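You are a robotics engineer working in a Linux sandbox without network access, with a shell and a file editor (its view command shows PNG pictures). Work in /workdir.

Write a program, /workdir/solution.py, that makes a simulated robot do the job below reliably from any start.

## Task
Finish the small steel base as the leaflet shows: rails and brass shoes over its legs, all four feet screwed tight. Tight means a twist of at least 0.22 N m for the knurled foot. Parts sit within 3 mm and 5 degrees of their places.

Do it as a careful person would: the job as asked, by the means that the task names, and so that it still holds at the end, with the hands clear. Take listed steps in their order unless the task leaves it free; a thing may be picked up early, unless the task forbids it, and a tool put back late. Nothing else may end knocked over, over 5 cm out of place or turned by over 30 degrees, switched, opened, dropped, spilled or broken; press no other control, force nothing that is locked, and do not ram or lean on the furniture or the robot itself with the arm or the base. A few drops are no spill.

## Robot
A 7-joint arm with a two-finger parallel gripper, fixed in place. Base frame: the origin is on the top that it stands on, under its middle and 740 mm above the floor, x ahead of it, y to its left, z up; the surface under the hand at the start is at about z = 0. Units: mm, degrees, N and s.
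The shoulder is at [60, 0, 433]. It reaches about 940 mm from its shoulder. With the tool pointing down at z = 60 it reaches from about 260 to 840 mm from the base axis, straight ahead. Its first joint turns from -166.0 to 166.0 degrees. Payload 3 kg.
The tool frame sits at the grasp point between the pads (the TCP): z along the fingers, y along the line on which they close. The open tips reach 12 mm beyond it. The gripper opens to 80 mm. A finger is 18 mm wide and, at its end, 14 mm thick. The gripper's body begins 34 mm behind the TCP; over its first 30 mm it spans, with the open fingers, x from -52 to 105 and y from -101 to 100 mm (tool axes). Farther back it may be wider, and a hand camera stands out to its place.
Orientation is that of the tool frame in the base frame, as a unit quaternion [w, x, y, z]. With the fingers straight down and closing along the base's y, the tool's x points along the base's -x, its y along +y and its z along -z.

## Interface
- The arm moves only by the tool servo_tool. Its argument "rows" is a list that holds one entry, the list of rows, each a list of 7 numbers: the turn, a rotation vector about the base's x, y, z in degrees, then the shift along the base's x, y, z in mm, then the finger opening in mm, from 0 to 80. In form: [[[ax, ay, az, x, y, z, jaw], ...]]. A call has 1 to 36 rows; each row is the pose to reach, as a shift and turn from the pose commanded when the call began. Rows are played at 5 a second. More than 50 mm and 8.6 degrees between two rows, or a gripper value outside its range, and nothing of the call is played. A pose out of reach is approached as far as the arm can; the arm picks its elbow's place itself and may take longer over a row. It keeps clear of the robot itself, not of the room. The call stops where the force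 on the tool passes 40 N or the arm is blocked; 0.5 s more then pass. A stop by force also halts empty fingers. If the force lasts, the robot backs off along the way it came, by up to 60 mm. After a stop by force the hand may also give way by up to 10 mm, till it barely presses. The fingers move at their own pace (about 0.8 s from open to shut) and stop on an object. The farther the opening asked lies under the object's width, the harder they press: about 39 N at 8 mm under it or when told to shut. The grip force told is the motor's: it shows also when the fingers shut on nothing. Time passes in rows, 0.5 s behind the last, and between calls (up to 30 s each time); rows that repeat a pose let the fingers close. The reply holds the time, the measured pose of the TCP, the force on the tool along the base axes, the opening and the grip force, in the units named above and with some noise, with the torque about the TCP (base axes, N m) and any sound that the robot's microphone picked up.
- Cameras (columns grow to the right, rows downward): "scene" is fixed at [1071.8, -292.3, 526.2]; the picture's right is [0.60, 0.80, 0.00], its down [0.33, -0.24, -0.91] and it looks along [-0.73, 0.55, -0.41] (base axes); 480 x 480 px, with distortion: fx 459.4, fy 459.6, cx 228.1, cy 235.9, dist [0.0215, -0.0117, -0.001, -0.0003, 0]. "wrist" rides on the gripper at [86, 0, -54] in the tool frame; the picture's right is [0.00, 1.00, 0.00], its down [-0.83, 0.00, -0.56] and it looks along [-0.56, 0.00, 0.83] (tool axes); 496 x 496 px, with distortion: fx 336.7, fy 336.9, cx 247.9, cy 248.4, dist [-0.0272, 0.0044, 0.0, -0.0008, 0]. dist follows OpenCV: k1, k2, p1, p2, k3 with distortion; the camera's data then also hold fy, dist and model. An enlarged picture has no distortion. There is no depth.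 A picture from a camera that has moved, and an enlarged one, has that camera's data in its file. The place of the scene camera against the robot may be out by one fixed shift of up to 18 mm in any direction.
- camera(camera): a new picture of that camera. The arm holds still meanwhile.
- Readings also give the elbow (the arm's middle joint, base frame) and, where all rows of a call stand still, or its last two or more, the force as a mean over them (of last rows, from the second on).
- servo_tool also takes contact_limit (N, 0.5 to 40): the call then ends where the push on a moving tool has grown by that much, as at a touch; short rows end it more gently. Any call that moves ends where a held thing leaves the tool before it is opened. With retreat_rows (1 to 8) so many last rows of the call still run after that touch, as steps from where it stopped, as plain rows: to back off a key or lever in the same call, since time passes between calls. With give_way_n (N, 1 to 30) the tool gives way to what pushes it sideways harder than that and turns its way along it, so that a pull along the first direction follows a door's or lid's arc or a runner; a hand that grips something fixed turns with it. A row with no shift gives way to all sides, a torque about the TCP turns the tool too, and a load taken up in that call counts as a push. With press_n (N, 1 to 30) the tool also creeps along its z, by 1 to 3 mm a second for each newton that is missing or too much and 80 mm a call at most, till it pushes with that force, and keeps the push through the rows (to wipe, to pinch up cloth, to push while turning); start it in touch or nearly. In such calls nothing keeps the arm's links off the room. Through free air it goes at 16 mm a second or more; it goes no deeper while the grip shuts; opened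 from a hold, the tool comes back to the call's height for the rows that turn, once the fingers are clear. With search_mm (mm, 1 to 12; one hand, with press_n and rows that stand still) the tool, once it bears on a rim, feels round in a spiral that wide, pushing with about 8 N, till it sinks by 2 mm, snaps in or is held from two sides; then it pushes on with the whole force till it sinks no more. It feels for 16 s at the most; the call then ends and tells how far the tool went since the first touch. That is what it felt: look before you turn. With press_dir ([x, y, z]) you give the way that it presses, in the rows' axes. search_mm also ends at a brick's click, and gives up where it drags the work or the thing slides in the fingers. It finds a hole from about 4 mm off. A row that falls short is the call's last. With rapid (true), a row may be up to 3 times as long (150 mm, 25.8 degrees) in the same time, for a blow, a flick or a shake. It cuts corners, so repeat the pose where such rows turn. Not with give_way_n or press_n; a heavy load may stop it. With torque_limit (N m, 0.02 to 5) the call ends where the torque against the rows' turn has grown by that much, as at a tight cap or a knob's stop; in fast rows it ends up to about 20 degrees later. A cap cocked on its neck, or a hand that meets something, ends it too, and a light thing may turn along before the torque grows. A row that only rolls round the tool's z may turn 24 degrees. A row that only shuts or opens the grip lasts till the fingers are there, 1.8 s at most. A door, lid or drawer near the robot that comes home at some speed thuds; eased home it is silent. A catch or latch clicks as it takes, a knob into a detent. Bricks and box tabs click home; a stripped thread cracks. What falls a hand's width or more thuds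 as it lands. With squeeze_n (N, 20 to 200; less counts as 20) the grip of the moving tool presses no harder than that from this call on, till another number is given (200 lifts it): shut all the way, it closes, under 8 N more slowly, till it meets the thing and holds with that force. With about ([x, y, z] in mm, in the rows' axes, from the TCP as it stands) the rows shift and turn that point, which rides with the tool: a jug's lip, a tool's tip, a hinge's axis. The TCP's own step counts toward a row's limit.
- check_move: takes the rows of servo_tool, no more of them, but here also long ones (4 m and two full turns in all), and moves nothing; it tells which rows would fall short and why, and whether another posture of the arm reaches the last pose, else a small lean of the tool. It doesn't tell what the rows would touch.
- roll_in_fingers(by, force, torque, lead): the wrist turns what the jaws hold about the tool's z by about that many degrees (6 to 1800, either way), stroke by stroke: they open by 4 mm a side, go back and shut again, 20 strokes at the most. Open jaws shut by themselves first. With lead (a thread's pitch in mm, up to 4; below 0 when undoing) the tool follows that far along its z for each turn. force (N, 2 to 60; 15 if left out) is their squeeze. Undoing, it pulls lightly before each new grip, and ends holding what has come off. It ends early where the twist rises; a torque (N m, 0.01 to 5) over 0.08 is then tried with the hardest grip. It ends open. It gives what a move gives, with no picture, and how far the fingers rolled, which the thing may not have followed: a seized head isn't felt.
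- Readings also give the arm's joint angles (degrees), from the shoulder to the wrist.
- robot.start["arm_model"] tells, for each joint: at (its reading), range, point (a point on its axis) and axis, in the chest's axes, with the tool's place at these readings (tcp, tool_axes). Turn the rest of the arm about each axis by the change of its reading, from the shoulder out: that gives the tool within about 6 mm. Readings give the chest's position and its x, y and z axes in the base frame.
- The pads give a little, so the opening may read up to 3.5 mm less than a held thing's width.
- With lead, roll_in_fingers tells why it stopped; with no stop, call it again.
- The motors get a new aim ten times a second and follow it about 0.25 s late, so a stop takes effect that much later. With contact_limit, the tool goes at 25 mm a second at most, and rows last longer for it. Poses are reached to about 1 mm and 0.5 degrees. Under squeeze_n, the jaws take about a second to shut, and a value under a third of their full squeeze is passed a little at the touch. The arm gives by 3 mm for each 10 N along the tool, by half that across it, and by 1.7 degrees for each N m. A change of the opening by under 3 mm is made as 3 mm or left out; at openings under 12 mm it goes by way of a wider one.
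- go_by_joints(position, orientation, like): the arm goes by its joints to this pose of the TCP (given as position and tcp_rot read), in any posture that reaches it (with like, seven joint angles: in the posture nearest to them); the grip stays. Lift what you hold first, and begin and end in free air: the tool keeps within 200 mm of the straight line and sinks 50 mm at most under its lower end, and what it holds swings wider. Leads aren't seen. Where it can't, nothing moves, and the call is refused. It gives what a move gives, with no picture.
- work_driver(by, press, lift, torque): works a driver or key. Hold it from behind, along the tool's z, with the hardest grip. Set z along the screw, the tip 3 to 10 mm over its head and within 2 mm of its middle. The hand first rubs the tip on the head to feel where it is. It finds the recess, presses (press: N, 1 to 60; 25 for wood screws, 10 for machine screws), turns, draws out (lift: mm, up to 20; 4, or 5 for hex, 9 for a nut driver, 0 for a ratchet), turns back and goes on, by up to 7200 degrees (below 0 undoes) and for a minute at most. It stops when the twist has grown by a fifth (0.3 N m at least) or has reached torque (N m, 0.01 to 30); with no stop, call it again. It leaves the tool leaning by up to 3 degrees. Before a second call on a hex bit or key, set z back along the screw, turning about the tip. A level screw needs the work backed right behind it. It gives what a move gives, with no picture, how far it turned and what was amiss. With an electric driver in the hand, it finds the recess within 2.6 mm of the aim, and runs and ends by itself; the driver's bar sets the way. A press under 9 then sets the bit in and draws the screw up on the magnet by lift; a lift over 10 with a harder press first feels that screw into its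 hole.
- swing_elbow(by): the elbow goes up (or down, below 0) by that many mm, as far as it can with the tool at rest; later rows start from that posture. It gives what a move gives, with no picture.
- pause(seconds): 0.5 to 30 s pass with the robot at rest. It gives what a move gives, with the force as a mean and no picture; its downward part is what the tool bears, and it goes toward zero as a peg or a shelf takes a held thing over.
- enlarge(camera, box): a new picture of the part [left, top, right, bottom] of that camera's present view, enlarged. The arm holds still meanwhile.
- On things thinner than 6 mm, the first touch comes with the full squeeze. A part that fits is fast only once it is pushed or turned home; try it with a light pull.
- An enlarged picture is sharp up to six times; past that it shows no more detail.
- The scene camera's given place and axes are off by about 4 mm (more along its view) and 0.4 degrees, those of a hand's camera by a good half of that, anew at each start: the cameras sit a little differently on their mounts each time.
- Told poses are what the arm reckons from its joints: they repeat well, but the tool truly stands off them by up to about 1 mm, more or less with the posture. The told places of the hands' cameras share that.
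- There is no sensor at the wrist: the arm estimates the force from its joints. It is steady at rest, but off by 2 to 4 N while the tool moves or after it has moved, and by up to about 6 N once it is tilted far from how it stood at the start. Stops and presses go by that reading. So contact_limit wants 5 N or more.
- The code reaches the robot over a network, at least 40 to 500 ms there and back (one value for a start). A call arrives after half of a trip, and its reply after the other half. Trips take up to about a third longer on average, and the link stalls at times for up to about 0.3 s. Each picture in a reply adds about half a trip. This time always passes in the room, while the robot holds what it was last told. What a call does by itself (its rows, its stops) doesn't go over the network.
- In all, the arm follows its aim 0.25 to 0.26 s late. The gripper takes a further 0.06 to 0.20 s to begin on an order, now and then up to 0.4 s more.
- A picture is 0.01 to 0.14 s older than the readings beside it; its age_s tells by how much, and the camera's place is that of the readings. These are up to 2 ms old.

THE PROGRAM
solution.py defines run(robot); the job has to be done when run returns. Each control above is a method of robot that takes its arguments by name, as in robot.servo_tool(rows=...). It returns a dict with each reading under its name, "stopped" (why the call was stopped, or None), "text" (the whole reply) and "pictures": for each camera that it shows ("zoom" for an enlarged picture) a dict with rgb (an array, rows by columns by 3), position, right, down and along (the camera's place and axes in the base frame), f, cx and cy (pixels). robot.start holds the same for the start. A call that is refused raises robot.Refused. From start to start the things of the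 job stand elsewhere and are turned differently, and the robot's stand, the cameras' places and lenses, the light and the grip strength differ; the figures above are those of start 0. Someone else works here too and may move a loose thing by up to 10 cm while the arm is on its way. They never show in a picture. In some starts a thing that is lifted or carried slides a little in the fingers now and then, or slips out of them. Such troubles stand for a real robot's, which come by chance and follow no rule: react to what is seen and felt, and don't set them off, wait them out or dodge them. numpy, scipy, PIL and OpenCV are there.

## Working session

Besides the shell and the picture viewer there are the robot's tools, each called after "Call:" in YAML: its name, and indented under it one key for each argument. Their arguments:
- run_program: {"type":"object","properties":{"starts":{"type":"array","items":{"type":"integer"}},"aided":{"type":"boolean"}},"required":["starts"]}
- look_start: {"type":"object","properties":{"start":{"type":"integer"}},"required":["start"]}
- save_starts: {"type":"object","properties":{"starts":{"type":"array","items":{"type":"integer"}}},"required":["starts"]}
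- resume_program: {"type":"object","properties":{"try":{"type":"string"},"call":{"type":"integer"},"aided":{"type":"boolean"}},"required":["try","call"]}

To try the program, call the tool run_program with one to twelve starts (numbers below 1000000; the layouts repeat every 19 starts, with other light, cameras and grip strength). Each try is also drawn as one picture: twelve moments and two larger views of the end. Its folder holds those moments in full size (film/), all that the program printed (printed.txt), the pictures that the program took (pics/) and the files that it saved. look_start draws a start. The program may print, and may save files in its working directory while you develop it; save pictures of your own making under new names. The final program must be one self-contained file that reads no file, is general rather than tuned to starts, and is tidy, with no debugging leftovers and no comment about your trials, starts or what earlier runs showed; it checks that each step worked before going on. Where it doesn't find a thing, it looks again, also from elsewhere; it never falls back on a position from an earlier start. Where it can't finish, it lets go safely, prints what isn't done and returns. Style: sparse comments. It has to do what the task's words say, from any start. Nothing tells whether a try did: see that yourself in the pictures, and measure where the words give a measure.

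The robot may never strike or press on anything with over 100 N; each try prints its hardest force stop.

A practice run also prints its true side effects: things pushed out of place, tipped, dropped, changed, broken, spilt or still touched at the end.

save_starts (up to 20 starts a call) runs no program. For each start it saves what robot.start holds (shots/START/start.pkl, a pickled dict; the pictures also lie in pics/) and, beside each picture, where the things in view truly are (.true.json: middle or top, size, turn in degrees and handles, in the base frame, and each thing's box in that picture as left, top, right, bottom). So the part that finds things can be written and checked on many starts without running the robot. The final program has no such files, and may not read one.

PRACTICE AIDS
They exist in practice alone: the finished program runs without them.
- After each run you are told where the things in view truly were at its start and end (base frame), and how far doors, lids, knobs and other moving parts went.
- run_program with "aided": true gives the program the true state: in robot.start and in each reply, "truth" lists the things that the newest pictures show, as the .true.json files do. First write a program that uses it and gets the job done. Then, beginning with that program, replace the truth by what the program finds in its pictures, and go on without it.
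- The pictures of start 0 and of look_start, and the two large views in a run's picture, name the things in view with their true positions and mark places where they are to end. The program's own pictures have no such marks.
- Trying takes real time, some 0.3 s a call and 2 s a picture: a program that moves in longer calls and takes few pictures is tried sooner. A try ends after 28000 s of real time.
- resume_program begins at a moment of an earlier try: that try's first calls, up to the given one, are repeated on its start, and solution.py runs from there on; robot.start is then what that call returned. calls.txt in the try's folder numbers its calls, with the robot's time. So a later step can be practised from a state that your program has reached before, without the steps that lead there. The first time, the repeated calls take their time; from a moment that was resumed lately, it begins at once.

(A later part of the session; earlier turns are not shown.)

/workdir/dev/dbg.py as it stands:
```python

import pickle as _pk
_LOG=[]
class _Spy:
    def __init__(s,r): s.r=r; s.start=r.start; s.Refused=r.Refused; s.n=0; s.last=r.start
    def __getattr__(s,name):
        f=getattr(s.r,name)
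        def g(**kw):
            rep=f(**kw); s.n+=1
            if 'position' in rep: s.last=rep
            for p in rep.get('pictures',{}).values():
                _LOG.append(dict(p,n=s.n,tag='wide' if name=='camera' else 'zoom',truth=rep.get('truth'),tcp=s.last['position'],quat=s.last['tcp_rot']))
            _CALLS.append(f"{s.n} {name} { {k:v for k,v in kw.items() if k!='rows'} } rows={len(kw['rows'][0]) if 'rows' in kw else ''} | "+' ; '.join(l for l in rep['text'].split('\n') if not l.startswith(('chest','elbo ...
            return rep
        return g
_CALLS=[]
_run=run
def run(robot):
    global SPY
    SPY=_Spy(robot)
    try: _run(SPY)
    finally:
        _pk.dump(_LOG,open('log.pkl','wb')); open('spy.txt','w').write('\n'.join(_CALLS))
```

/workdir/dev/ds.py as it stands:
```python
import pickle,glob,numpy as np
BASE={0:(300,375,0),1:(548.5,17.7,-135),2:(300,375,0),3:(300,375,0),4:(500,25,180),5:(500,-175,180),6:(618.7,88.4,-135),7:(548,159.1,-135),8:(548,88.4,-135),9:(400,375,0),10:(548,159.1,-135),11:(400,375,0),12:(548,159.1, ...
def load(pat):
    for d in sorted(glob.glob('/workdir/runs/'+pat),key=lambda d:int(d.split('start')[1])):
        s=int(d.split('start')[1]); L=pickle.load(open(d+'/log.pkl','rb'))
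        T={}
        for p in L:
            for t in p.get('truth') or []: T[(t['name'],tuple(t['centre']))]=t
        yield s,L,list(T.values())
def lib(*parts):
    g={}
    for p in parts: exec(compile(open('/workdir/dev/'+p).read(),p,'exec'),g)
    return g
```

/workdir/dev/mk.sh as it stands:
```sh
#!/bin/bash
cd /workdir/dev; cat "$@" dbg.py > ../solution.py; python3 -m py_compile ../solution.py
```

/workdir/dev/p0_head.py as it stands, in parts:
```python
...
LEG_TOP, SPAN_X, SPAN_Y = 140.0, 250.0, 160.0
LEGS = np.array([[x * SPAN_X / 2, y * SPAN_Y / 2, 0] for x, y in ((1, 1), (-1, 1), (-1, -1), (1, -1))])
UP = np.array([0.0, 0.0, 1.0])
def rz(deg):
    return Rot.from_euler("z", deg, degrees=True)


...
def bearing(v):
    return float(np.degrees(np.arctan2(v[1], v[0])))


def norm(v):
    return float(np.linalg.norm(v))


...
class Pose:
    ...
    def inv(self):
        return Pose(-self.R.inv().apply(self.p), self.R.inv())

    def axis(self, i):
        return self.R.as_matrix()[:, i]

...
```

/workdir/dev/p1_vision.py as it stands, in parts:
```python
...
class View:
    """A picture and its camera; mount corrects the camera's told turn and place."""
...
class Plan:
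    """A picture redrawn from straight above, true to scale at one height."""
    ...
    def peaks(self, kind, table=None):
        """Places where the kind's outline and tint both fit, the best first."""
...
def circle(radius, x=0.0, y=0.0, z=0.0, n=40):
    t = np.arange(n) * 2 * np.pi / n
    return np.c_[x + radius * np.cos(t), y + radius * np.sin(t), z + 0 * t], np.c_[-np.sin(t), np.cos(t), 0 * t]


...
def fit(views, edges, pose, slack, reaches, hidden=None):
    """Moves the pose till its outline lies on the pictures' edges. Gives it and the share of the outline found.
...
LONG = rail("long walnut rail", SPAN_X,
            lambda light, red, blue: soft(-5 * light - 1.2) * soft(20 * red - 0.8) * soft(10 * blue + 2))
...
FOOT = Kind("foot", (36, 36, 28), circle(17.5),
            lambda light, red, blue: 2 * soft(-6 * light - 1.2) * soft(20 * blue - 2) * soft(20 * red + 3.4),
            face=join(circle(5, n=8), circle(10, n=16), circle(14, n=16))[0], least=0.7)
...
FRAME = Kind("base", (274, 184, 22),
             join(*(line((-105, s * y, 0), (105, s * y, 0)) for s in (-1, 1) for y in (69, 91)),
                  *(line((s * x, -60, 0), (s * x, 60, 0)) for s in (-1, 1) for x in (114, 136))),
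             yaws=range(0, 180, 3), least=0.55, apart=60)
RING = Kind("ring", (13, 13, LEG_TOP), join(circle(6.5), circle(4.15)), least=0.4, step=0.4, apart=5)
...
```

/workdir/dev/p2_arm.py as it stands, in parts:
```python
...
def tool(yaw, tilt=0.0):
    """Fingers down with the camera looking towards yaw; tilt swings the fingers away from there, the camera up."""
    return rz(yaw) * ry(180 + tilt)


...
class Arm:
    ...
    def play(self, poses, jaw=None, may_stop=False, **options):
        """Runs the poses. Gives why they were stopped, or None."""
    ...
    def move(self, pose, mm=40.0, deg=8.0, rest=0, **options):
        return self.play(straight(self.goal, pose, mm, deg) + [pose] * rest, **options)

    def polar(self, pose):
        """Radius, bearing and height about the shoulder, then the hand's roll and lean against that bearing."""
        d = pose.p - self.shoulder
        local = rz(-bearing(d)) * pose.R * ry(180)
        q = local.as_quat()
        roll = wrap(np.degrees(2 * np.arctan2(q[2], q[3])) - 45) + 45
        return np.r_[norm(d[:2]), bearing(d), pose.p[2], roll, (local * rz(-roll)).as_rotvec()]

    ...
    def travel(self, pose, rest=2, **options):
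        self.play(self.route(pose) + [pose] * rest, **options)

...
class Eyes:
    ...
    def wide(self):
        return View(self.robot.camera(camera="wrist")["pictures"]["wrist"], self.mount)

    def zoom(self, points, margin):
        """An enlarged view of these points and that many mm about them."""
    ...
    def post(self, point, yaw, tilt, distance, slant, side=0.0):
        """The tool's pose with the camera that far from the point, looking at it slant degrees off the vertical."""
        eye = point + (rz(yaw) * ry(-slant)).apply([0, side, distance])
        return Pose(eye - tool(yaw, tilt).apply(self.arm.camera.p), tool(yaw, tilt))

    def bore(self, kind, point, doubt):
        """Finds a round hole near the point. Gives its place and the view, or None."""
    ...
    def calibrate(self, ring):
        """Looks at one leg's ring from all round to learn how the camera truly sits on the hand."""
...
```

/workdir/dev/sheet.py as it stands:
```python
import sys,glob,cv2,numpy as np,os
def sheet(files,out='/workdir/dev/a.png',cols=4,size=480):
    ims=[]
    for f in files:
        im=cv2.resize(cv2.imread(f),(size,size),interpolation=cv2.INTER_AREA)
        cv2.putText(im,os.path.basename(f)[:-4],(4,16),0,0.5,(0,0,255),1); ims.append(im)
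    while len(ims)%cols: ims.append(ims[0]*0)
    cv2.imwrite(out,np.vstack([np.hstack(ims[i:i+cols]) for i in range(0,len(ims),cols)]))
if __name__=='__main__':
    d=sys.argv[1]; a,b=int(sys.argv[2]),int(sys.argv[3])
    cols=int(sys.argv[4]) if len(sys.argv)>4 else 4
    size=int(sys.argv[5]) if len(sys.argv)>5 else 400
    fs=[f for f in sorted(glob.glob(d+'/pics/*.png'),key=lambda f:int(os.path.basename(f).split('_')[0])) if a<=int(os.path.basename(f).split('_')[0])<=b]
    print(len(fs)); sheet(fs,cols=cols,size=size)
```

View /workdir/dev/a.png

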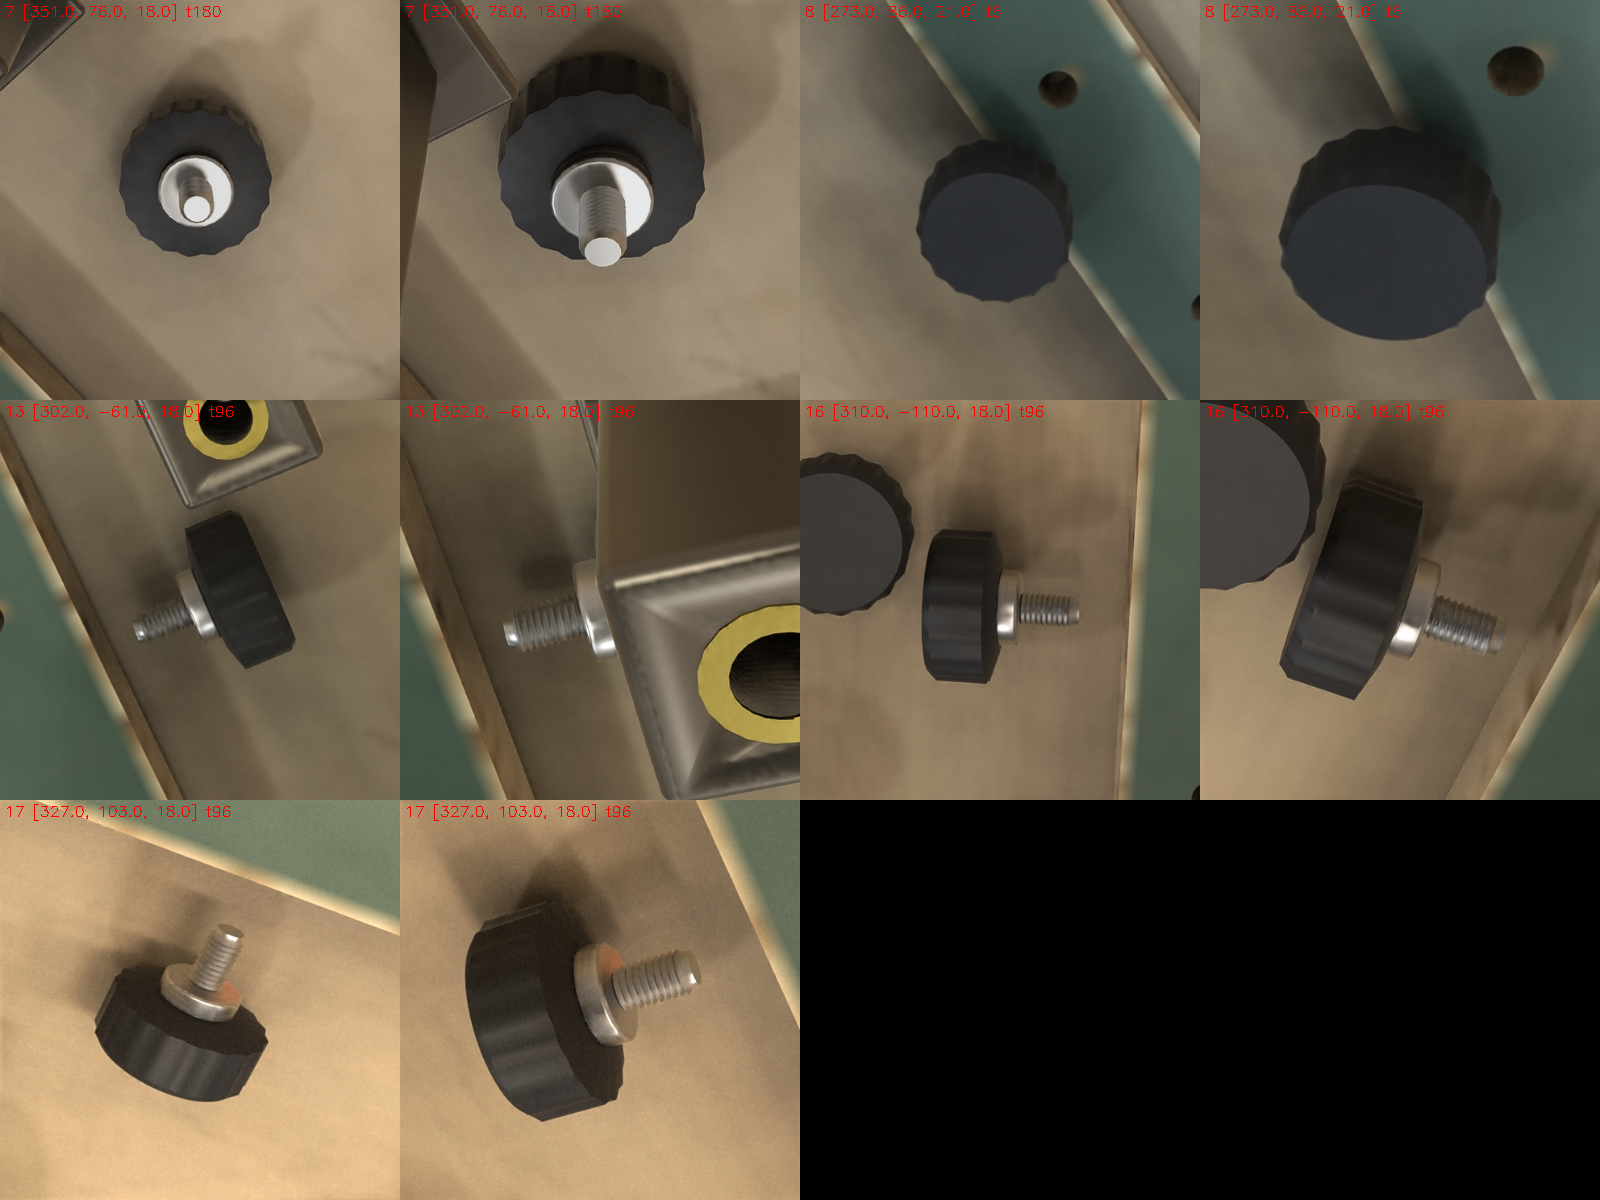

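```bash
cd /workdir/dev; ls ../shots/0 ../shots/0/pics; cat > maps.py <<'E'
from ds import *
import cv2,json,sys
def truth(s):
    T={}
    for f in glob.glob(f'/workdir/shots/{s}/pics/*.true.json'):
        d=json.load(open(f)); d=d if isinstance(d,list) else d.get('things',d)
        for t in d: T[(t['name'],tuple(t['centre']))]=t
    for _,L,TT in load(f'00[78]_start{s}'):
        for t in TT: T[(t['name'],tuple(t['centre']))]=t
    return list(T.values())
if __name__=='__main__':
    ims=[]
    for s in map(int,sys.argv[1:]):
        im=np.full((520,480,3),255,np.uint8); k=0.36
        P=lambda x,y:(int(100+x*k),int(260-y*k))
        def box(c,l,w,yaw,col,th=1):
            a=np.radians(yaw); R=np.array([[np.cos(a),-np.sin(a)],[np.sin(a),np.cos(a)]])
            pts=np.array([P(*(c[:2]+R@[i*l/2,j*w/2])) for i,j in((1,1),(1,-1),(-1,-1),(-1,1))]); cv2.polylines(im,[pts],True,col,th); return R
        box(np.array([-20,46]),340,342,0,(0,0,0)); cv2.circle(im,P(60,0),int(776*k),(200,200,200)); cv2.circle(im,P(60,0),int(200*k),(200,200,200))
        b=BASE[s]; R=box(np.array(b[:2]),274,184,b[2],(90,90,90),2)
        box(np.array(b[:2])+R@[215,-165],240,40,b[2],(0,150,0))
        for t in truth(s):
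            c=np.array(t['centre']); n=t['name']
            if 'long' in n: box(c,306,44,t['yaw'],(20,50,120),2)
            elif 'short' in n: box(c,216,44,t['yaw'],(0,180,230),2)
            elif 'shoe' in n: box(c,30,30,t['yaw'],(0,100,255),2)
            elif 'foot' in n: cv2.circle(im,P(*c[:2]),6,(255,0,0) if t['tilt']>20 else (0,0,0),-1)
            if t.get('tilt',0) and 'foot' not in n: print(s,t)
        cv2.putText(im,str(s),(4,20),0,0.7,(0,0,255),2); ims.append(im)
    while len(ims)%4: ims.append(ims[0]*0)
    cv2.imwrite('a.png',np.vstack([np.hstack(ims[i:i+4]) for i in range(0,len(ims),4)]))
E
python3 maps.py 0 1 2 3 4 5 6 7 8 9 10 11; cp a.png b.png; python3 maps.py 12 13 14 15 16 17 18
```

```text
../shots/0:
pics
start.pkl

../shots/0/pics:
000_scene.json
000_scene.png
000_scene.true.json
000_wrist.json
000_wrist.png
000_wrist.true.json
```

View /workdir/dev/b.png

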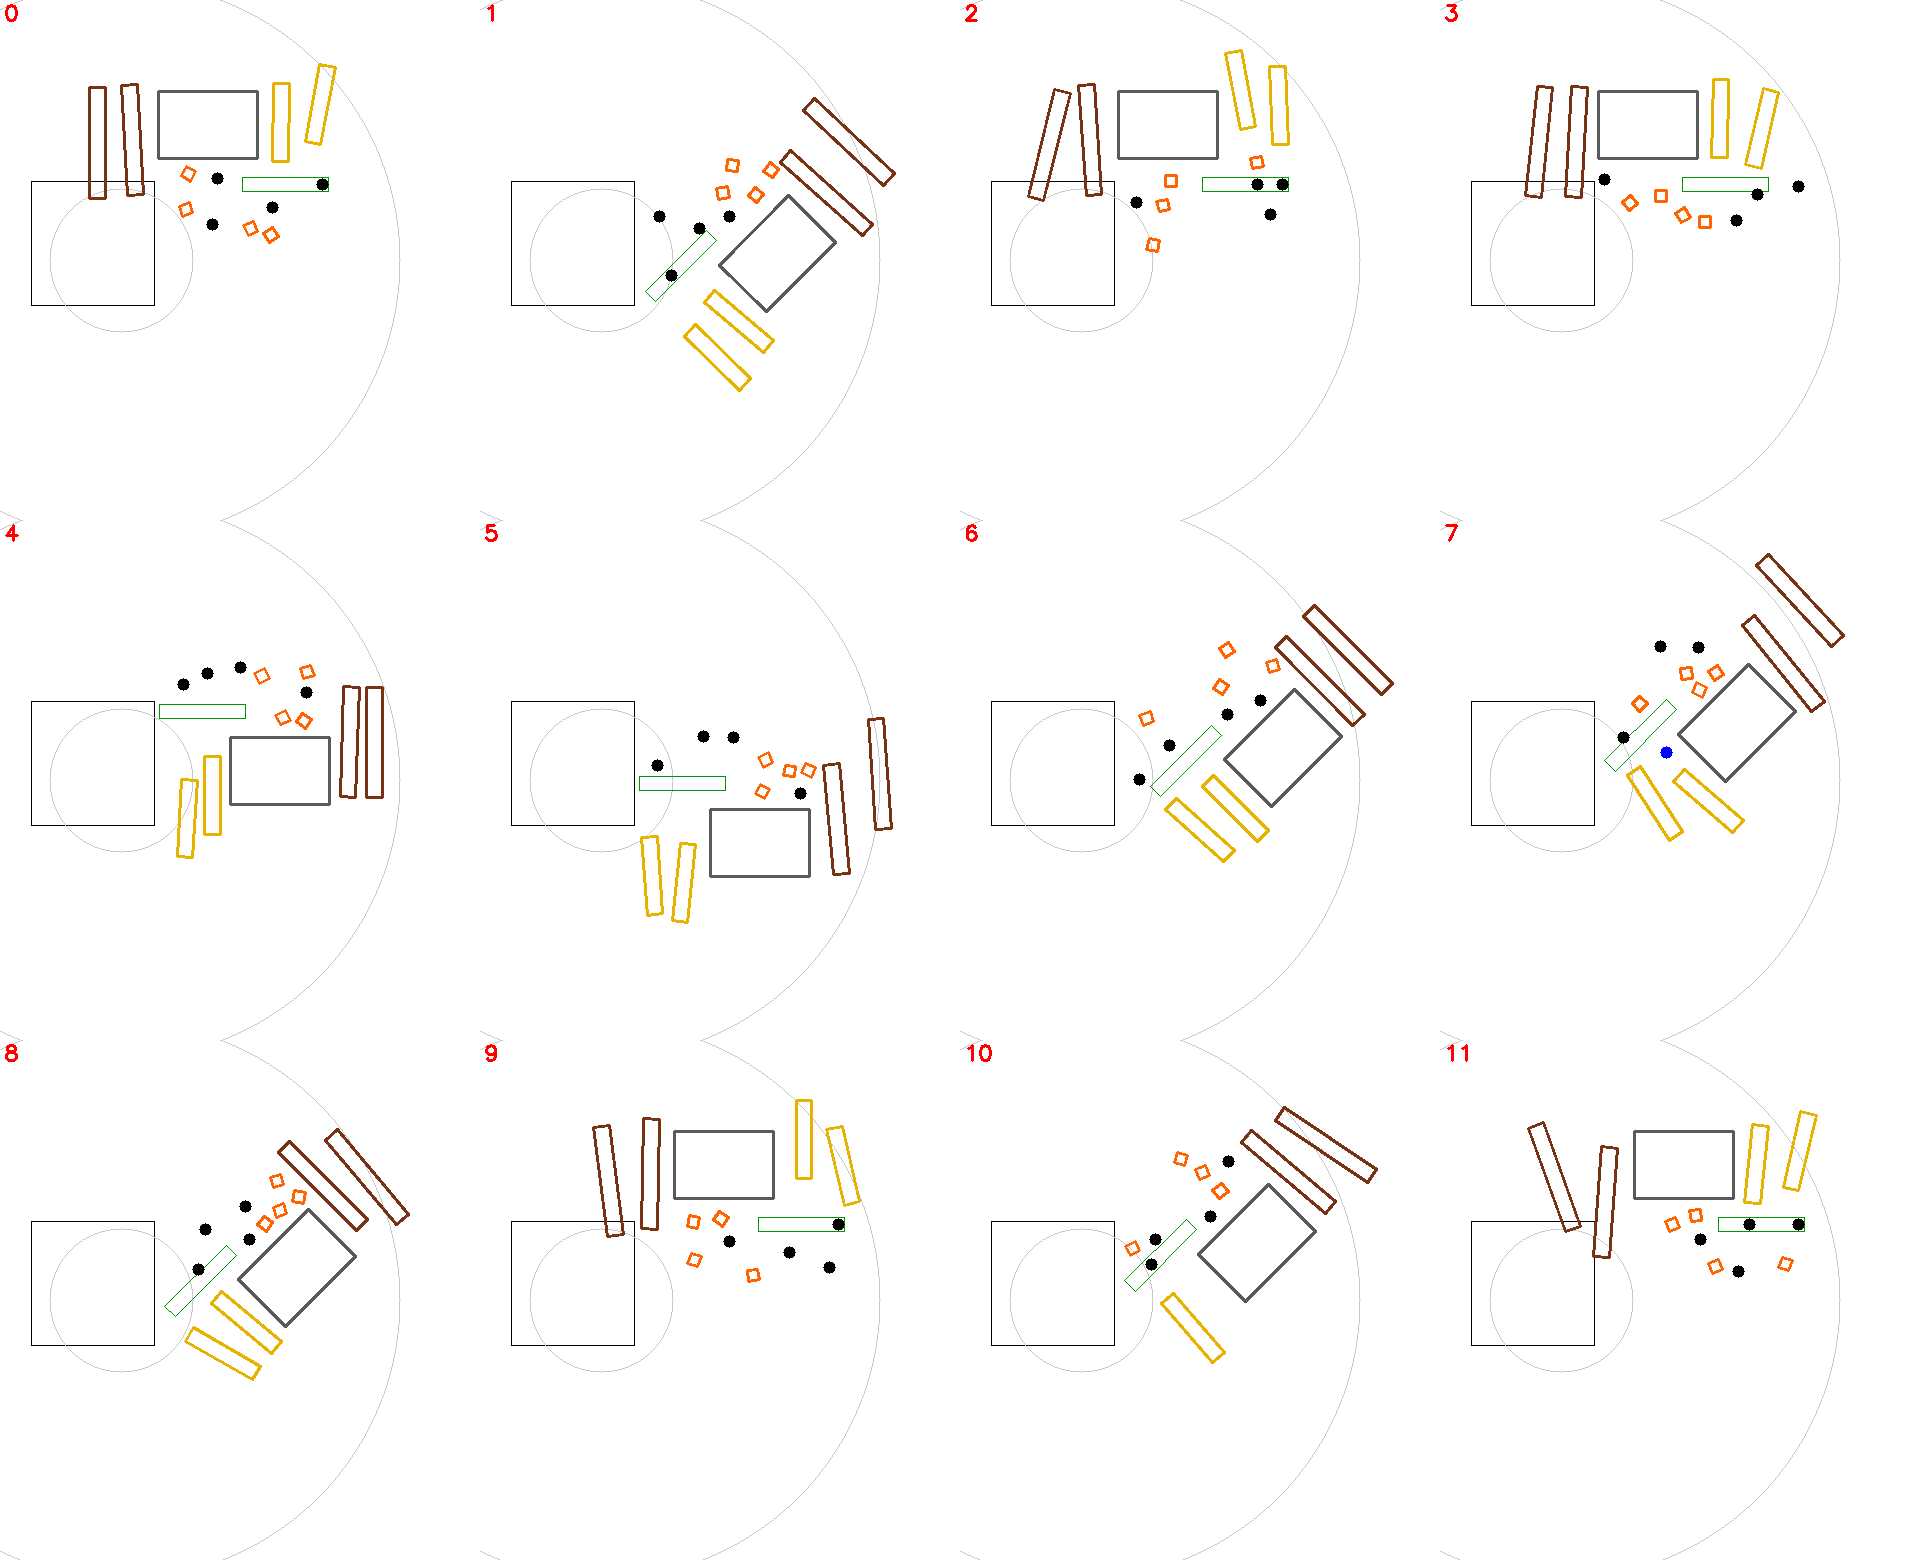

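View /workdir/dev/a.png

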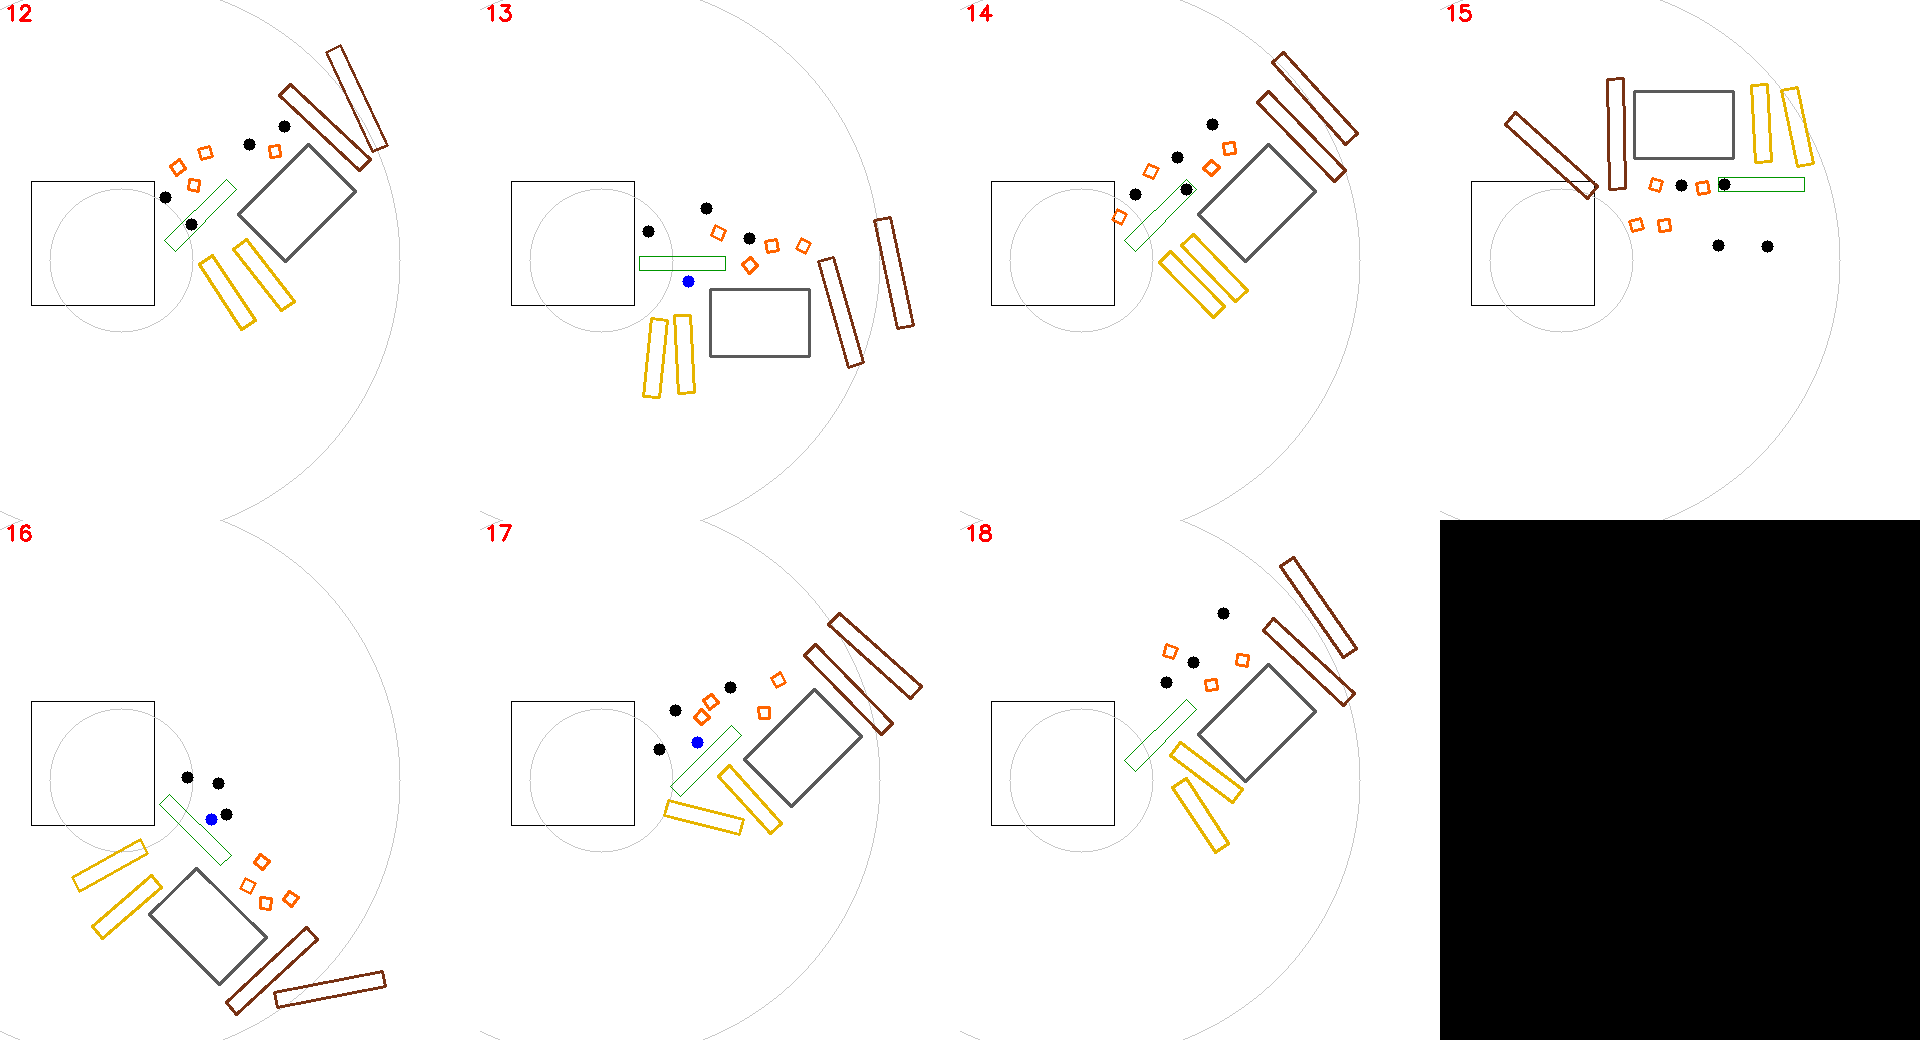

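```bash
cd /workdir/dev
cat > p3_room.py <<'E'
# ---------------------------------------------------------------- the room

class Solid:
    """A box, or a cylinder along z, given by its ranges in the pose's axes."""

    def __init__(self, x, y, z, pose=Pose([0, 0, 0]), is_round=False):
        ranges = np.array([r if np.ndim(r) else (-r, r) for r in (x, y, z)], float)
        self.half, self.is_round = np.ptp(ranges, axis=1) / 2, is_round
        self.middle, self.axes = pose(ranges.mean(1)), pose.R.as_matrix()

    def local(self, points):
        return (points - self.middle) @ self.axes

    def distance(self, points):
        q = np.abs(self.local(points))
        if self.is_round:
            q = np.stack([np.hypot(q[..., 0], q[..., 1]), 0 * q[..., 1], q[..., 2]], -1)
        q = q - self.half
        return np.linalg.norm(np.maximum(q, 0), axis=-1) + np.minimum(q.max(-1), 0)

    def hides(self, eye, points, spare=0.0):
        a, ray = self.local(eye), self.local(points) - self.local(eye) + 1e-9
        near, far = (-self.half - spare - a) / ray, (self.half + spare - a) / ray
        return np.maximum(np.minimum(near, far).max(-1), 0) < np.minimum(np.maximum(near, far).min(-1), 1)

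    def skin(self, step):
        grid = np.stack(np.meshgrid(*(np.linspace(-1, 1, int(2 * h / step) + 2) for h in self.half)), -1).reshape(-1, 3)
        grid = grid[np.abs(grid).max(1) == 1]
        if self.is_round:
            grid[:, :2] /= np.maximum(np.linalg.norm(grid[:, :2], axis=1, keepdims=True), 1)
        return (grid * self.half) @ self.axes.T + self.middle


def fingers(jaw, pose=Pose([0, 0, 0])):
    return [Solid(x, (s * jaw / 2, s * (jaw / 2 + thick)), z, pose)
            for s in (-1, 1) for x, thick, z in ((9.5, 14, (-6, 12)), (10.5, 19, (-20, -6)), (11, 26, (-37, -20)))]


BODY = np.vstack([s.skin(14) for s in (
    Solid(24, 102, (-60, -34)), Solid(32, 102, (-103, -60)), Solid((-52, -30), 17, (-98, -56)),
    Solid((30, 75), 22, (-90, -56)), Solid((75, 108), 22, (-90, -46)), Solid(32, 92, (-160, -103)),
    Solid(48, 48, (-260, -103), is_round=True))])
BALL = 62 * Rot.random(80, random_state=0).apply(UP)
STAND = [Solid((-190, 150), (-125, 217), (60, 100)), Solid(125, 125, (0, 60), is_round=True),
         Solid((-187, -133), (143, 197), (100, 1200), is_round=True), Solid((-100, 140), 85, (100, 520))]


def gap(points, solids):
    """The least distance between the points and the solids."""
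    low, high = points.min(0) - 40, points.max(0) + 40
    least = 40.0
    for s in solids:
        size = np.abs(s.axes) @ s.half
        if (s.middle + size > low).all() and (s.middle - size < high).all():
            near = points[(np.abs(points - s.middle) < size + 40).all(1)]
            least = min(least, s.distance(near).min(initial=40.0))
    return least


class Part:
    def __init__(self, kind, pose):
        self.kind, self.pose = kind, pose

    def solids(self, pose=None):
        pose, (length, width, height) = pose or self.pose, self.kind.size
        if self.kind is FOOT:
            return [Solid(r, r, z, pose, True) for r, z in ((18, (-16, 0)), (8.5, (-20, -16)), (4, (-35, -20)))]
        if self.kind is FRAME:
            return [Solid(length / 2, width / 2, (-LEG_TOP, height - LEG_TOP), pose)] + [
                Solid(r, r, (-LEG_TOP, top - LEG_TOP), pose * Pose(leg)) for leg in LEGS for r, top in ((19, 80), (12, LEG_TOP))]
        return [Solid(length / 2, width / 2, (-height, 0), pose)]


E
cat > e2.py <<'E'
def setup(robot):
    arm=Arm(robot); eyes=Eyes(arm)
    s=View(robot.start['pictures']['scene']); aim=s.eye+s.axes[:,2]*(100-s.eye[2])/s.axes[2,2]
    az=bearing(aim-arm.shoulder)
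    arm.travel(Pose([*aim[:2],480],tool(az)),rest=0)
    arm.travel(eyes.post(aim*[1,1,0],az+180,34,780,0))
    w=eyes.wide(); T=_LOG[-1]['truth']
    base=Plan(w,[*aim[:2],22],500,2).peaks(FRAME)[0][1]; base.p[2]=140
    rings=[eyes.bore(RING,p,12)[0] for p in base(LEGS)]
    eyes.calibrate(min(rings,key=lambda r:norm(r-aim)))
    R=[]
    for r in rings:
        arm.travel(eyes.post(r,bearing(r-arm.shoulder),0,170,15),rest=4)
        R.append(eyes.bore(RING,r,9)[0])
    R=np.array(R); c=R.mean(0); d=R-c
    yaw=np.degrees(np.arctan2(np.cross(LEGS,d)[:,2].sum(),(LEGS*d).sum())); base=Pose(c,rz(yaw))
    print('base',c.round(2),round(yaw,3),(R-base(LEGS))[:,:2].round(2).tolist())
    return arm,eyes,base,T
def show(tag,p): print(tag,p.p.round(2),p.R.as_euler('ZYX',degrees=True).round(2))
def st(arm,tag=''):
    r=arm.reply; print(tag,r['position'],'F',r['wrist_force'],'M',r['moment'],'jaw',r['opening'],r['finger_force'],r['stopped'])
def exact(arm,eyes,view): return View(view.picture).pose*arm.camera.inv()
def run(robot):
    arm,eyes,base,T=setup(robot)
    t=min((t for t in T if 'long' in t['name']),key=lambda t:norm(np.array(t['centre'])-base.p))
    P=Pose([*t['centre'][:2],14],rz(t['yaw']))
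    if (P.axis(0)@(base.p-P.p))<0: P=P*Pose([0,0,0],rz(180))
    arm.travel(eyes.post(P.p,P.yaw,20,400,0),rest=4)
    vs=[eyes.zoom(P([s*125,0,0]),40) for s in(-1,1)]
    Q,sh=fit(vs,LONG.edges,P,(4,4,0.5,0,0,3),(4,2,1,0.6)); show('truth',P); show(f'fit {sh:.2f}',Q)
    G=Q*Pose([65,0,1.5],tool(0,10))
    print('gap',gap(G(BODY),Part(FRAME,base).solids()))
    arm.travel(G+UP*150,jaw=50,rest=0); arm.move(G+UP*40,rest=3)
    arm.move(G,mm=5,rest=2,contact_limit=8); st(arm,'down')
    arm.play([arm.goal]*5,jaw=0); st(arm,'shut')
    def inhand(H,tag):
        v=eyes.wide(); at=exact(arm,eyes,v); F=fingers(44,at)
        hid=lambda view,pts:np.any([f.hides(view.eye,pts,2) for f in F],0)
        W,sh=fit([v],LONG.edges,at*H,(3,1,2,1,3,1),(4,2,1,0.6),hid); H=at.inv()*W; show(f'{tag} {sh:.2f}',H); return H,at,v
    H=G.inv()*Q; show('expected',H)
    H,_,_=inhand(H,'table')
    arm.move(G+UP*200,rest=3); st(arm,'up')
    H,_,_=inhand(H,'lifted')
    slot=base*Pose([0,80,0])
    opts=[slot*Pose([0,0,0],rz(a)) for a in(0,180)]
    S=min(opts,key=lambda s:abs(arm.polar(s*H.inv())[3]-45))
    arm.travel((S+UP*40)*H.inv(),rest=4)
    H,at,v=inhand(H,'hover')
    r=eyes.bore(RING,S([125,0,0]),4); print('ring',r and (r[0]-S([125,0,0])).round(2))
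    if r: S=S+(r[0]-S([125,0,0]))
    for dx,dy,dyaw in ((0,0,0),(1.2,0,0),(2,0,0),(0,1.2,0),(0,2,0),(0,0,0.6),(0,0,0)):
        S2=S*Pose([dx,dy,0],rz(dyaw))
        arm.move((S2+UP*18)*H.inv(),rest=5)
        H,at,v=inhand(H,f'try {dx} {dy} {dyaw}'); show('   rail in slot',S.inv()*at*H)
        arm.move((S2+UP*-6)*H.inv(),mm=2,rest=3,contact_limit=8,may_stop=True); st(arm,'   in'); show('   rail in slot',S.inv()*arm.at*H)
        if (dx,dy,dyaw)==(0,0,0): eyes.wide()
        arm.move(arm.goal+UP*25,mm=4,may_stop=True)
    arm.move((S+UP*18)*H.inv(),rest=5)
    arm.move((S+UP*-50)*H.inv(),mm=3,rest=3,contact_limit=8,may_stop=True); st(arm,'home'); show('   rail in slot',S.inv()*arm.at*H)
    eyes.wide()
    arm.play([arm.goal]*3,jaw=60); arm.move(arm.goal+UP*150)
    print(robot.start['pictures']['wrist']['right'],v.picture['right'],v.picture['position'])
E
./mk.sh p0_head.py p1_vision.py p2_arm.py p3_room.py e2.py
```

```text
(no output)
```

Call:
run_program:
  starts: [4]
  aided: true

```text
start 4: the program ran to its end; ended at 158 s after 82 calls; force stops 0; side effects: none; picture: runs/009_start4/film.png
truly, at the start (base frame, mm): long walnut rail middle [694.0, 106.0, 7.0], turned -92.0 degrees; long walnut rail middle [763.0, 105.0, 7.0], turned -90.0 degrees; short maple rail middle [312.0, -43.0, 7.0], turned -90.0 degrees; short maple rail middle [242.0, -107.0, 7.0], turned -93.0 degrees; brass leg shoe middle [567.0, 165.0, 17.0], turned -125.0 degrees; brass leg shoe middle [450.0, 289.0, 17.0], turned -65.0 degrees; brass leg shoe middle [576.0, 300.0, 17.0], turned 107.0 degrees; brass leg shoe middle [508.0, 173.0, 17.0], turned -153.0 degrees; knurled foot middle [299.0, 295.0, 18.0], turned 95.0 degrees; knurled foot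 middle [573.0, 244.0, 18.0], turned -83.0 degrees; knurled foot middle [391.0, 312.0, 18.0], turned 7.0 degrees; knurled foot middle [231.0, 264.0, 18.0], turned -137.0 degrees; small steel base middle [500.0, 25.0, 70.0], turned 180.0 degrees
truly, at the end (base frame, mm): long walnut rail middle [496.0, 104.0, 147.0], turned 0.0 degrees; long walnut rail middle [763.0, 105.0, 7.0], turned -90.0 degrees; short maple rail middle [312.0, -43.0, 7.0], turned -90.0 degrees; short maple rail middle [242.0, -107.0, 7.0], turned -93.0 degrees; brass leg shoe middle [567.0, 165.0, 17.0], turned -125.0 degrees; brass leg shoe middle [450.0, 289.0, 17.0], turned -65.0 degrees; brass leg shoe middle [576.0, 300.0, 17.0], turned 107.0 degrees; brass leg shoe middle [508.0, 173.0, 17.0], turned -153.0 degrees; knurled foot middle [299.0, 295.0, 18.0], turned 95.0 degrees; knurled foot middle [573.0, 244.0, 18.0], turned -83.0 degrees; knurled foot middle [391.0, 312.0, 18.0], turned 7.0 degrees; knurled foot middle [231.0, 264.0, 18.0], turned -137.0 degrees; small steel base middle [500.0, 25.0, 70.0], turned -180.0 degrees
] M [-0.3, -0.32, 0.01] jaw 43.4 35.8 stopped in row 9: the force on the tool changed by as much as was asked; the commanded pose now lies on the row's line, as far along as the tool got
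   rail in slot [ 1.2   0.34 12.89] [-0.07  0.    0.1 ]
try 2 0 0 0.98 [60.97  0.79 13.52] [-179.82    9.84  179.84]
   rail in slot [ 0.86 -0.14 18.75] [ 0.37  0.29 -0.33]
   in [563.7, 104.9, 136.9] F [-1.6, -0.2, -2.6] M [0.0, -0.39, 0.27] jaw 43.4 36.0 None
   rail in slot [ 1.98 -0.35 -5.97] [ 0.19  0.03 -0.16]
try 0 1.2 0 0.98 [60.92  0.76 13.4 ] [-179.83    9.75  179.97]
   rail in slot [-0.47  0.64 18.01] [ 0.24  0.13 -0.09]
   in [561.4, 106.4, 155.8] F [0.5, 0.3, -0.5] M [0.05, -0.22, -0.11] jaw 43.4 36.0 stopped in row 9: the force on the tool changed by as much as was asked; the commanded pose now lies on the row's line, as far along as the tool got
   rail in slot [-0.25  1.12 12.92] [ 0.21  0.01 -0.03]
try 0 2 0 0.99 [60.83  0.76 13.39] [-179.84    9.75  179.92]
   rail in slot [-0.57  1.76 18.21] [ 0.25  0.13 -0.13]
   in [561.5, 106.9, 155.7] F [-1.8, 0.3, -0.3] M [-0.17, -0.22, -0.1] jaw 43.4 36.3 stopped in row 10: the force on the tool changed by as much as was asked; the commanded pose now lies on the row's line, as far along as the tool got
   rail in slot [-0.06  1.62 12.93] [ 0.22  0.12 -0.08]
try 0 0 0.6 0.98 [60.79  0.77 13.37] [-179.84    9.71  179.93]
   rail in slot [-0.52  0.03 18.22] [ 0.25  0.15 -0.14]
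   in [561.6, 105.6, 155.9] F [-2.2, -0.2, 0.4] M [-0.18, -0.35, -0.09] jaw 43.4 36.2 stopped in row 8: the force on the tool changed by as much as was asked; the commanded pose now lies on the row's line, as far along as the tool got
   rail in slot [ 0.08  0.32 13.02] [ 0.21  0.04 -0.07]
try 0 0 0 0.99 [60.8   0.78 13.37] [-179.84    9.72  179.85]
   rail in slot [-0.34 -0.54 18.52] [ 0.26  0.16 -0.2 ]
   in [562.1, 105.6, 155.4] F [-1.4, -0.1, -0.9] M [-0.15, -0.27, 0.11] jaw 43.4 35.8 stopped in row 9: the force on the tool changed by as much as was asked; the commanded pose now lies on the row's line, as far along as the tool got
   rail in slot [ 0.57  0.33 12.65] [ 0.22  0.15 -0.15]
home [561.0, 103.7, 155.8] F [-0.8, 1.0, 1.8] M [-0.17, 0.01, 0.2] jaw 43.4 35.6 stopped in row 9: the force on the tool changed by as much as was asked; the commanded pose now lies on the row's line, as far along as the tool got
   rail in slot [-0.51 -1.15 12.81] [-0.16 -0.08  0.17]
[ 6.0e-04  1.0e+00 -1.4e-03] [-0.0064  1.     -0.002 ] [485.8 105.1 229.1]
```

```bash
cd /workdir; head -c 1700 runs/009_start4/printed.txt; ls runs/009_start4/pics | tail -14; python3 dev/sheet.py runs/009_start4 42 64 4 440
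```

```text
calib 9 [-1.2000e-01 -1.3000e-01  6.0000e-02  4.6000e-01 -1.5300e+00 -4.6300e+00
  6.2456e+02  1.0570e+02  1.3975e+02] rms 0.064
base [499.29  25.68 140.  ] -0.034 [[-0.01, 0.04], [0.06, 0.17], [0.2, -0.2], [-0.24, -0.01]]
truth [694. 106.  14.] [-92.   0.   0.]
fit 0.95 [693.8  106.19  14.03] [-91.82   0.     0.  ]
gap 21.537916383105486
down [691.6, 41.5, 15.8] F [-0.3, 0.3, 0.3] M [-0.29, -0.04, 0.14] jaw 50.1 0.0 None
shut [691.5, 41.6, 15.8] F [-0.5, 0.1, 0.4] M [-0.25, -0.07, 0.15] jaw 43.4 36.6 None
expected [63.75 -0.   12.76] [ 180.   10. -180.]
table 0.97 [64.13  0.79 14.02] [-179.82    9.88  179.91]
up [691.6, 41.0, 215.2] F [-1.4, 1.9, -1.2] M [-0.5, 0.02, -0.1] jaw 43.4 35.9 None
lifted 0.98 [60.46  0.83 13.48] [-179.81    9.89  179.89]
hover 0.99 [60.49  0.79 13.63] [-179.83    9.97  179.88]
ring None
try 0 0 0 0.99 [60.51  0.78 13.63] [-179.83    9.99  179.9 ]
   rail in slot [-0.    0.04 18.1 ] [-0.1  -0.03  0.13]
   in [562.0, 104.7, 155.8] F [-1.0, 1.8, 0.0] M [-0.3, -0.21, 0.04] jaw 43.4 35.5 stopped in row 9: the force on the tool changed by as much as was asked; the commanded pose now lies on the row's line, as far along as the tool got
   rail in slot [ 0.71 -0.16 12.87] [-0.16 -0.    0.09]
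try 1.2 0 0 0.99 [60.35  0.81 13.46] [-179.8     9.87  179.89]
   rail in slot [ 0.86  0.18 18.03] [-0.13  0.12  0.13]
   in [562.3, 105.3, 155.8] F [-1.7, 0.6, 0.7] M [-0.3, -0.32, 0.01] jaw 43.4 35.8 stopped in row 9: the force on the tool changed by as much as was asked; the commanded pose now lies on the row's line, as far along as the tool got
   rail in slot [ 1.2   0.34 12.89] [-0.07  0.    0.1 ]
try 2 0 0 0.98 [60.97  0.79 13.52] [-179.82    9.84  179.84]
072_wrist.json
072_wrist.png
077_wrist.json
077_wrist.png
082_wrist.json
082_wrist.png
087_wrist.json
087_wrist.png
092_wrist.json
092_wrist.png
095_wrist.json
095_wrist.png
099_wrist.json
099_wrist.png
9
```

View /workdir/dev/a.png

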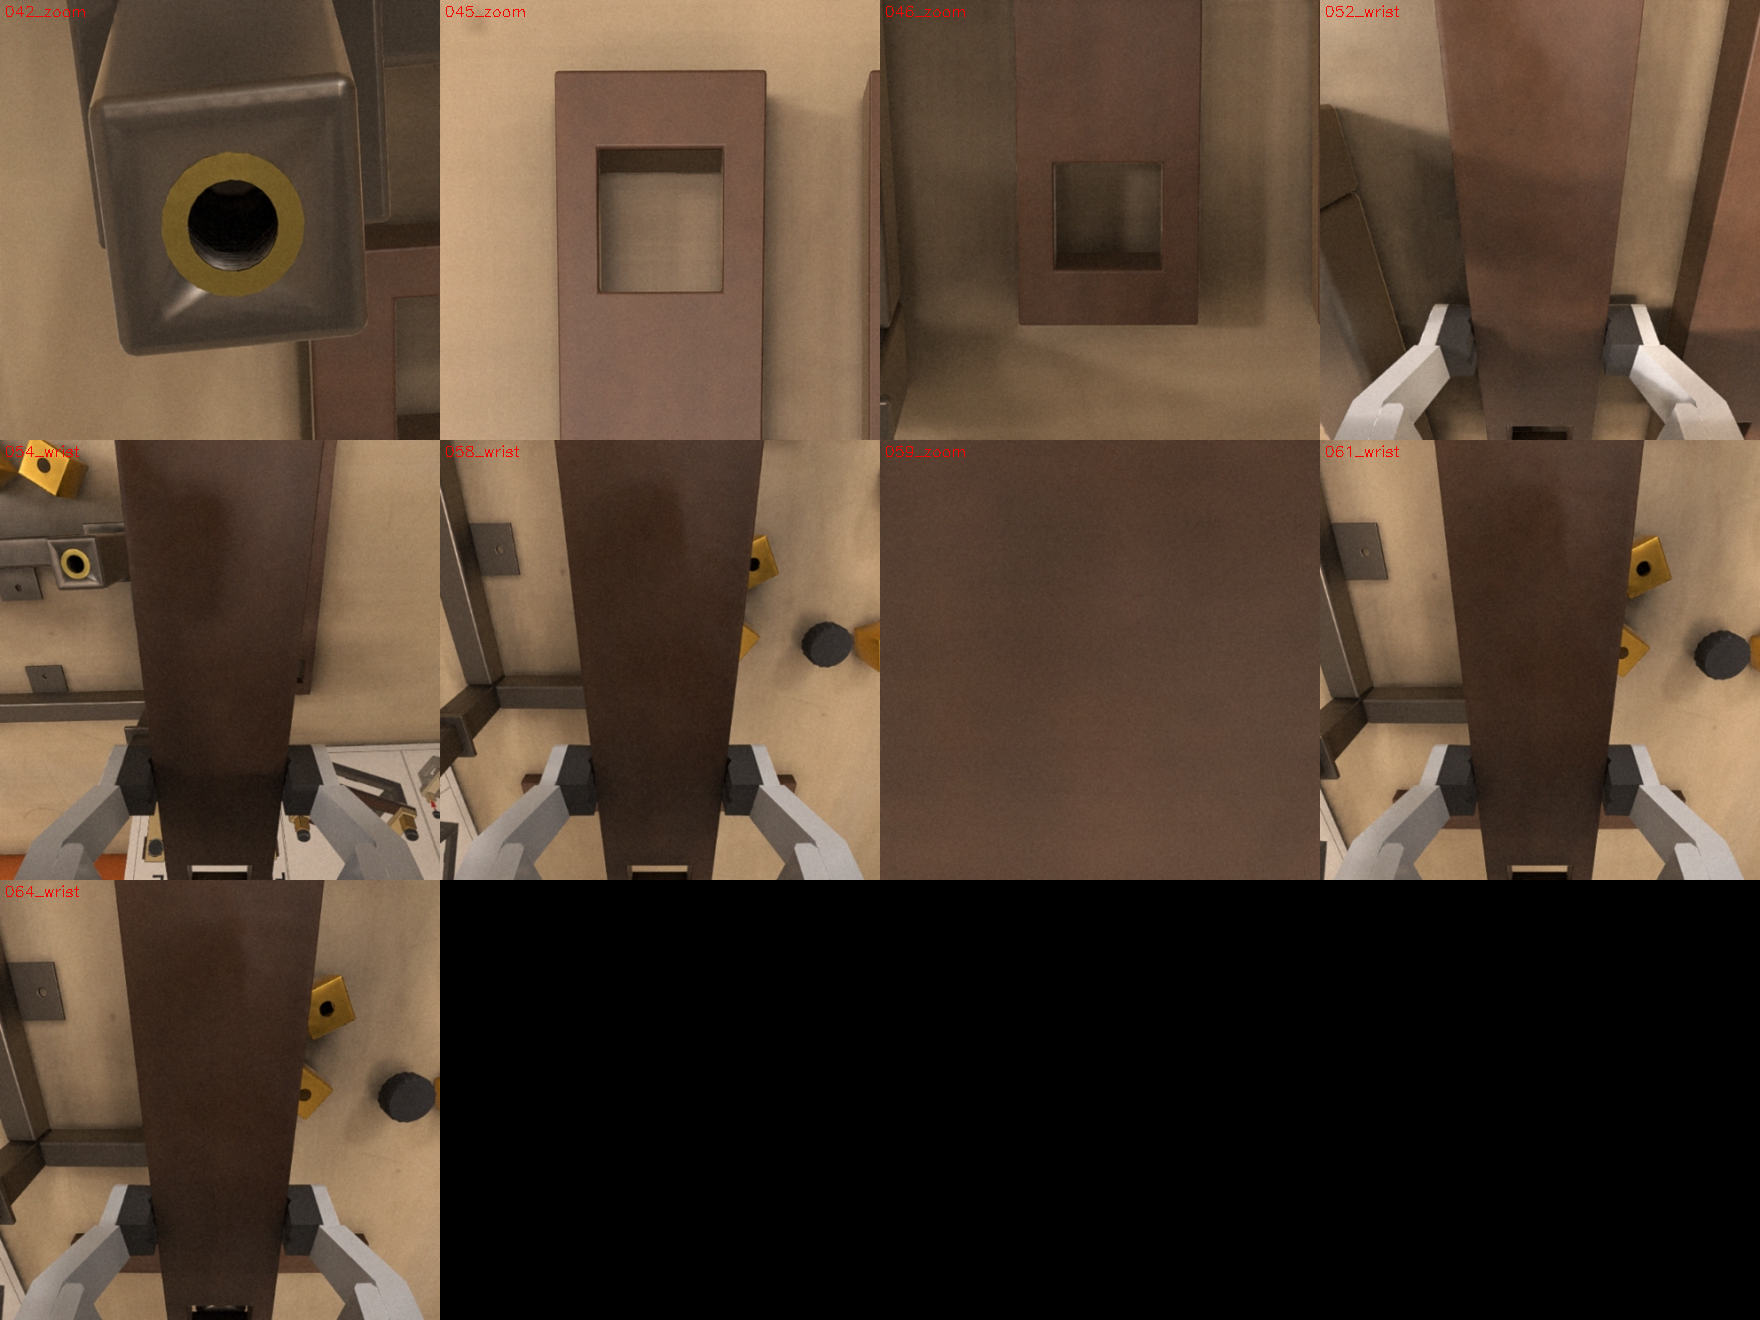

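```bash
cd /workdir/dev
sed -i 's/G=Q\*Pose(\[65,0,1.5\],tool(0,10))/G=Q*Pose([58,0,1.5],tool(180,10))/; s/((0,0,0),(1.2,0,0),(2,0,0),(0,1.2,0),(0,2,0),(0,0,0.6),(0,0,0))/((0,0,0),(1.2,0,0),(-2,0,0),(0,1.2,0),(0,-1.8,0),(0,0,0.8),(0,0,0))/' e2.py
sed -i "s/r\['finger_force'\],r\['stopped'\])/r['finger_force'],(r['stopped'] or '')[:40])/" e2.py
./mk.sh p0_head.py p1_vision.py p2_arm.py p3_room.py e2.py
```

```text
(no output)
```

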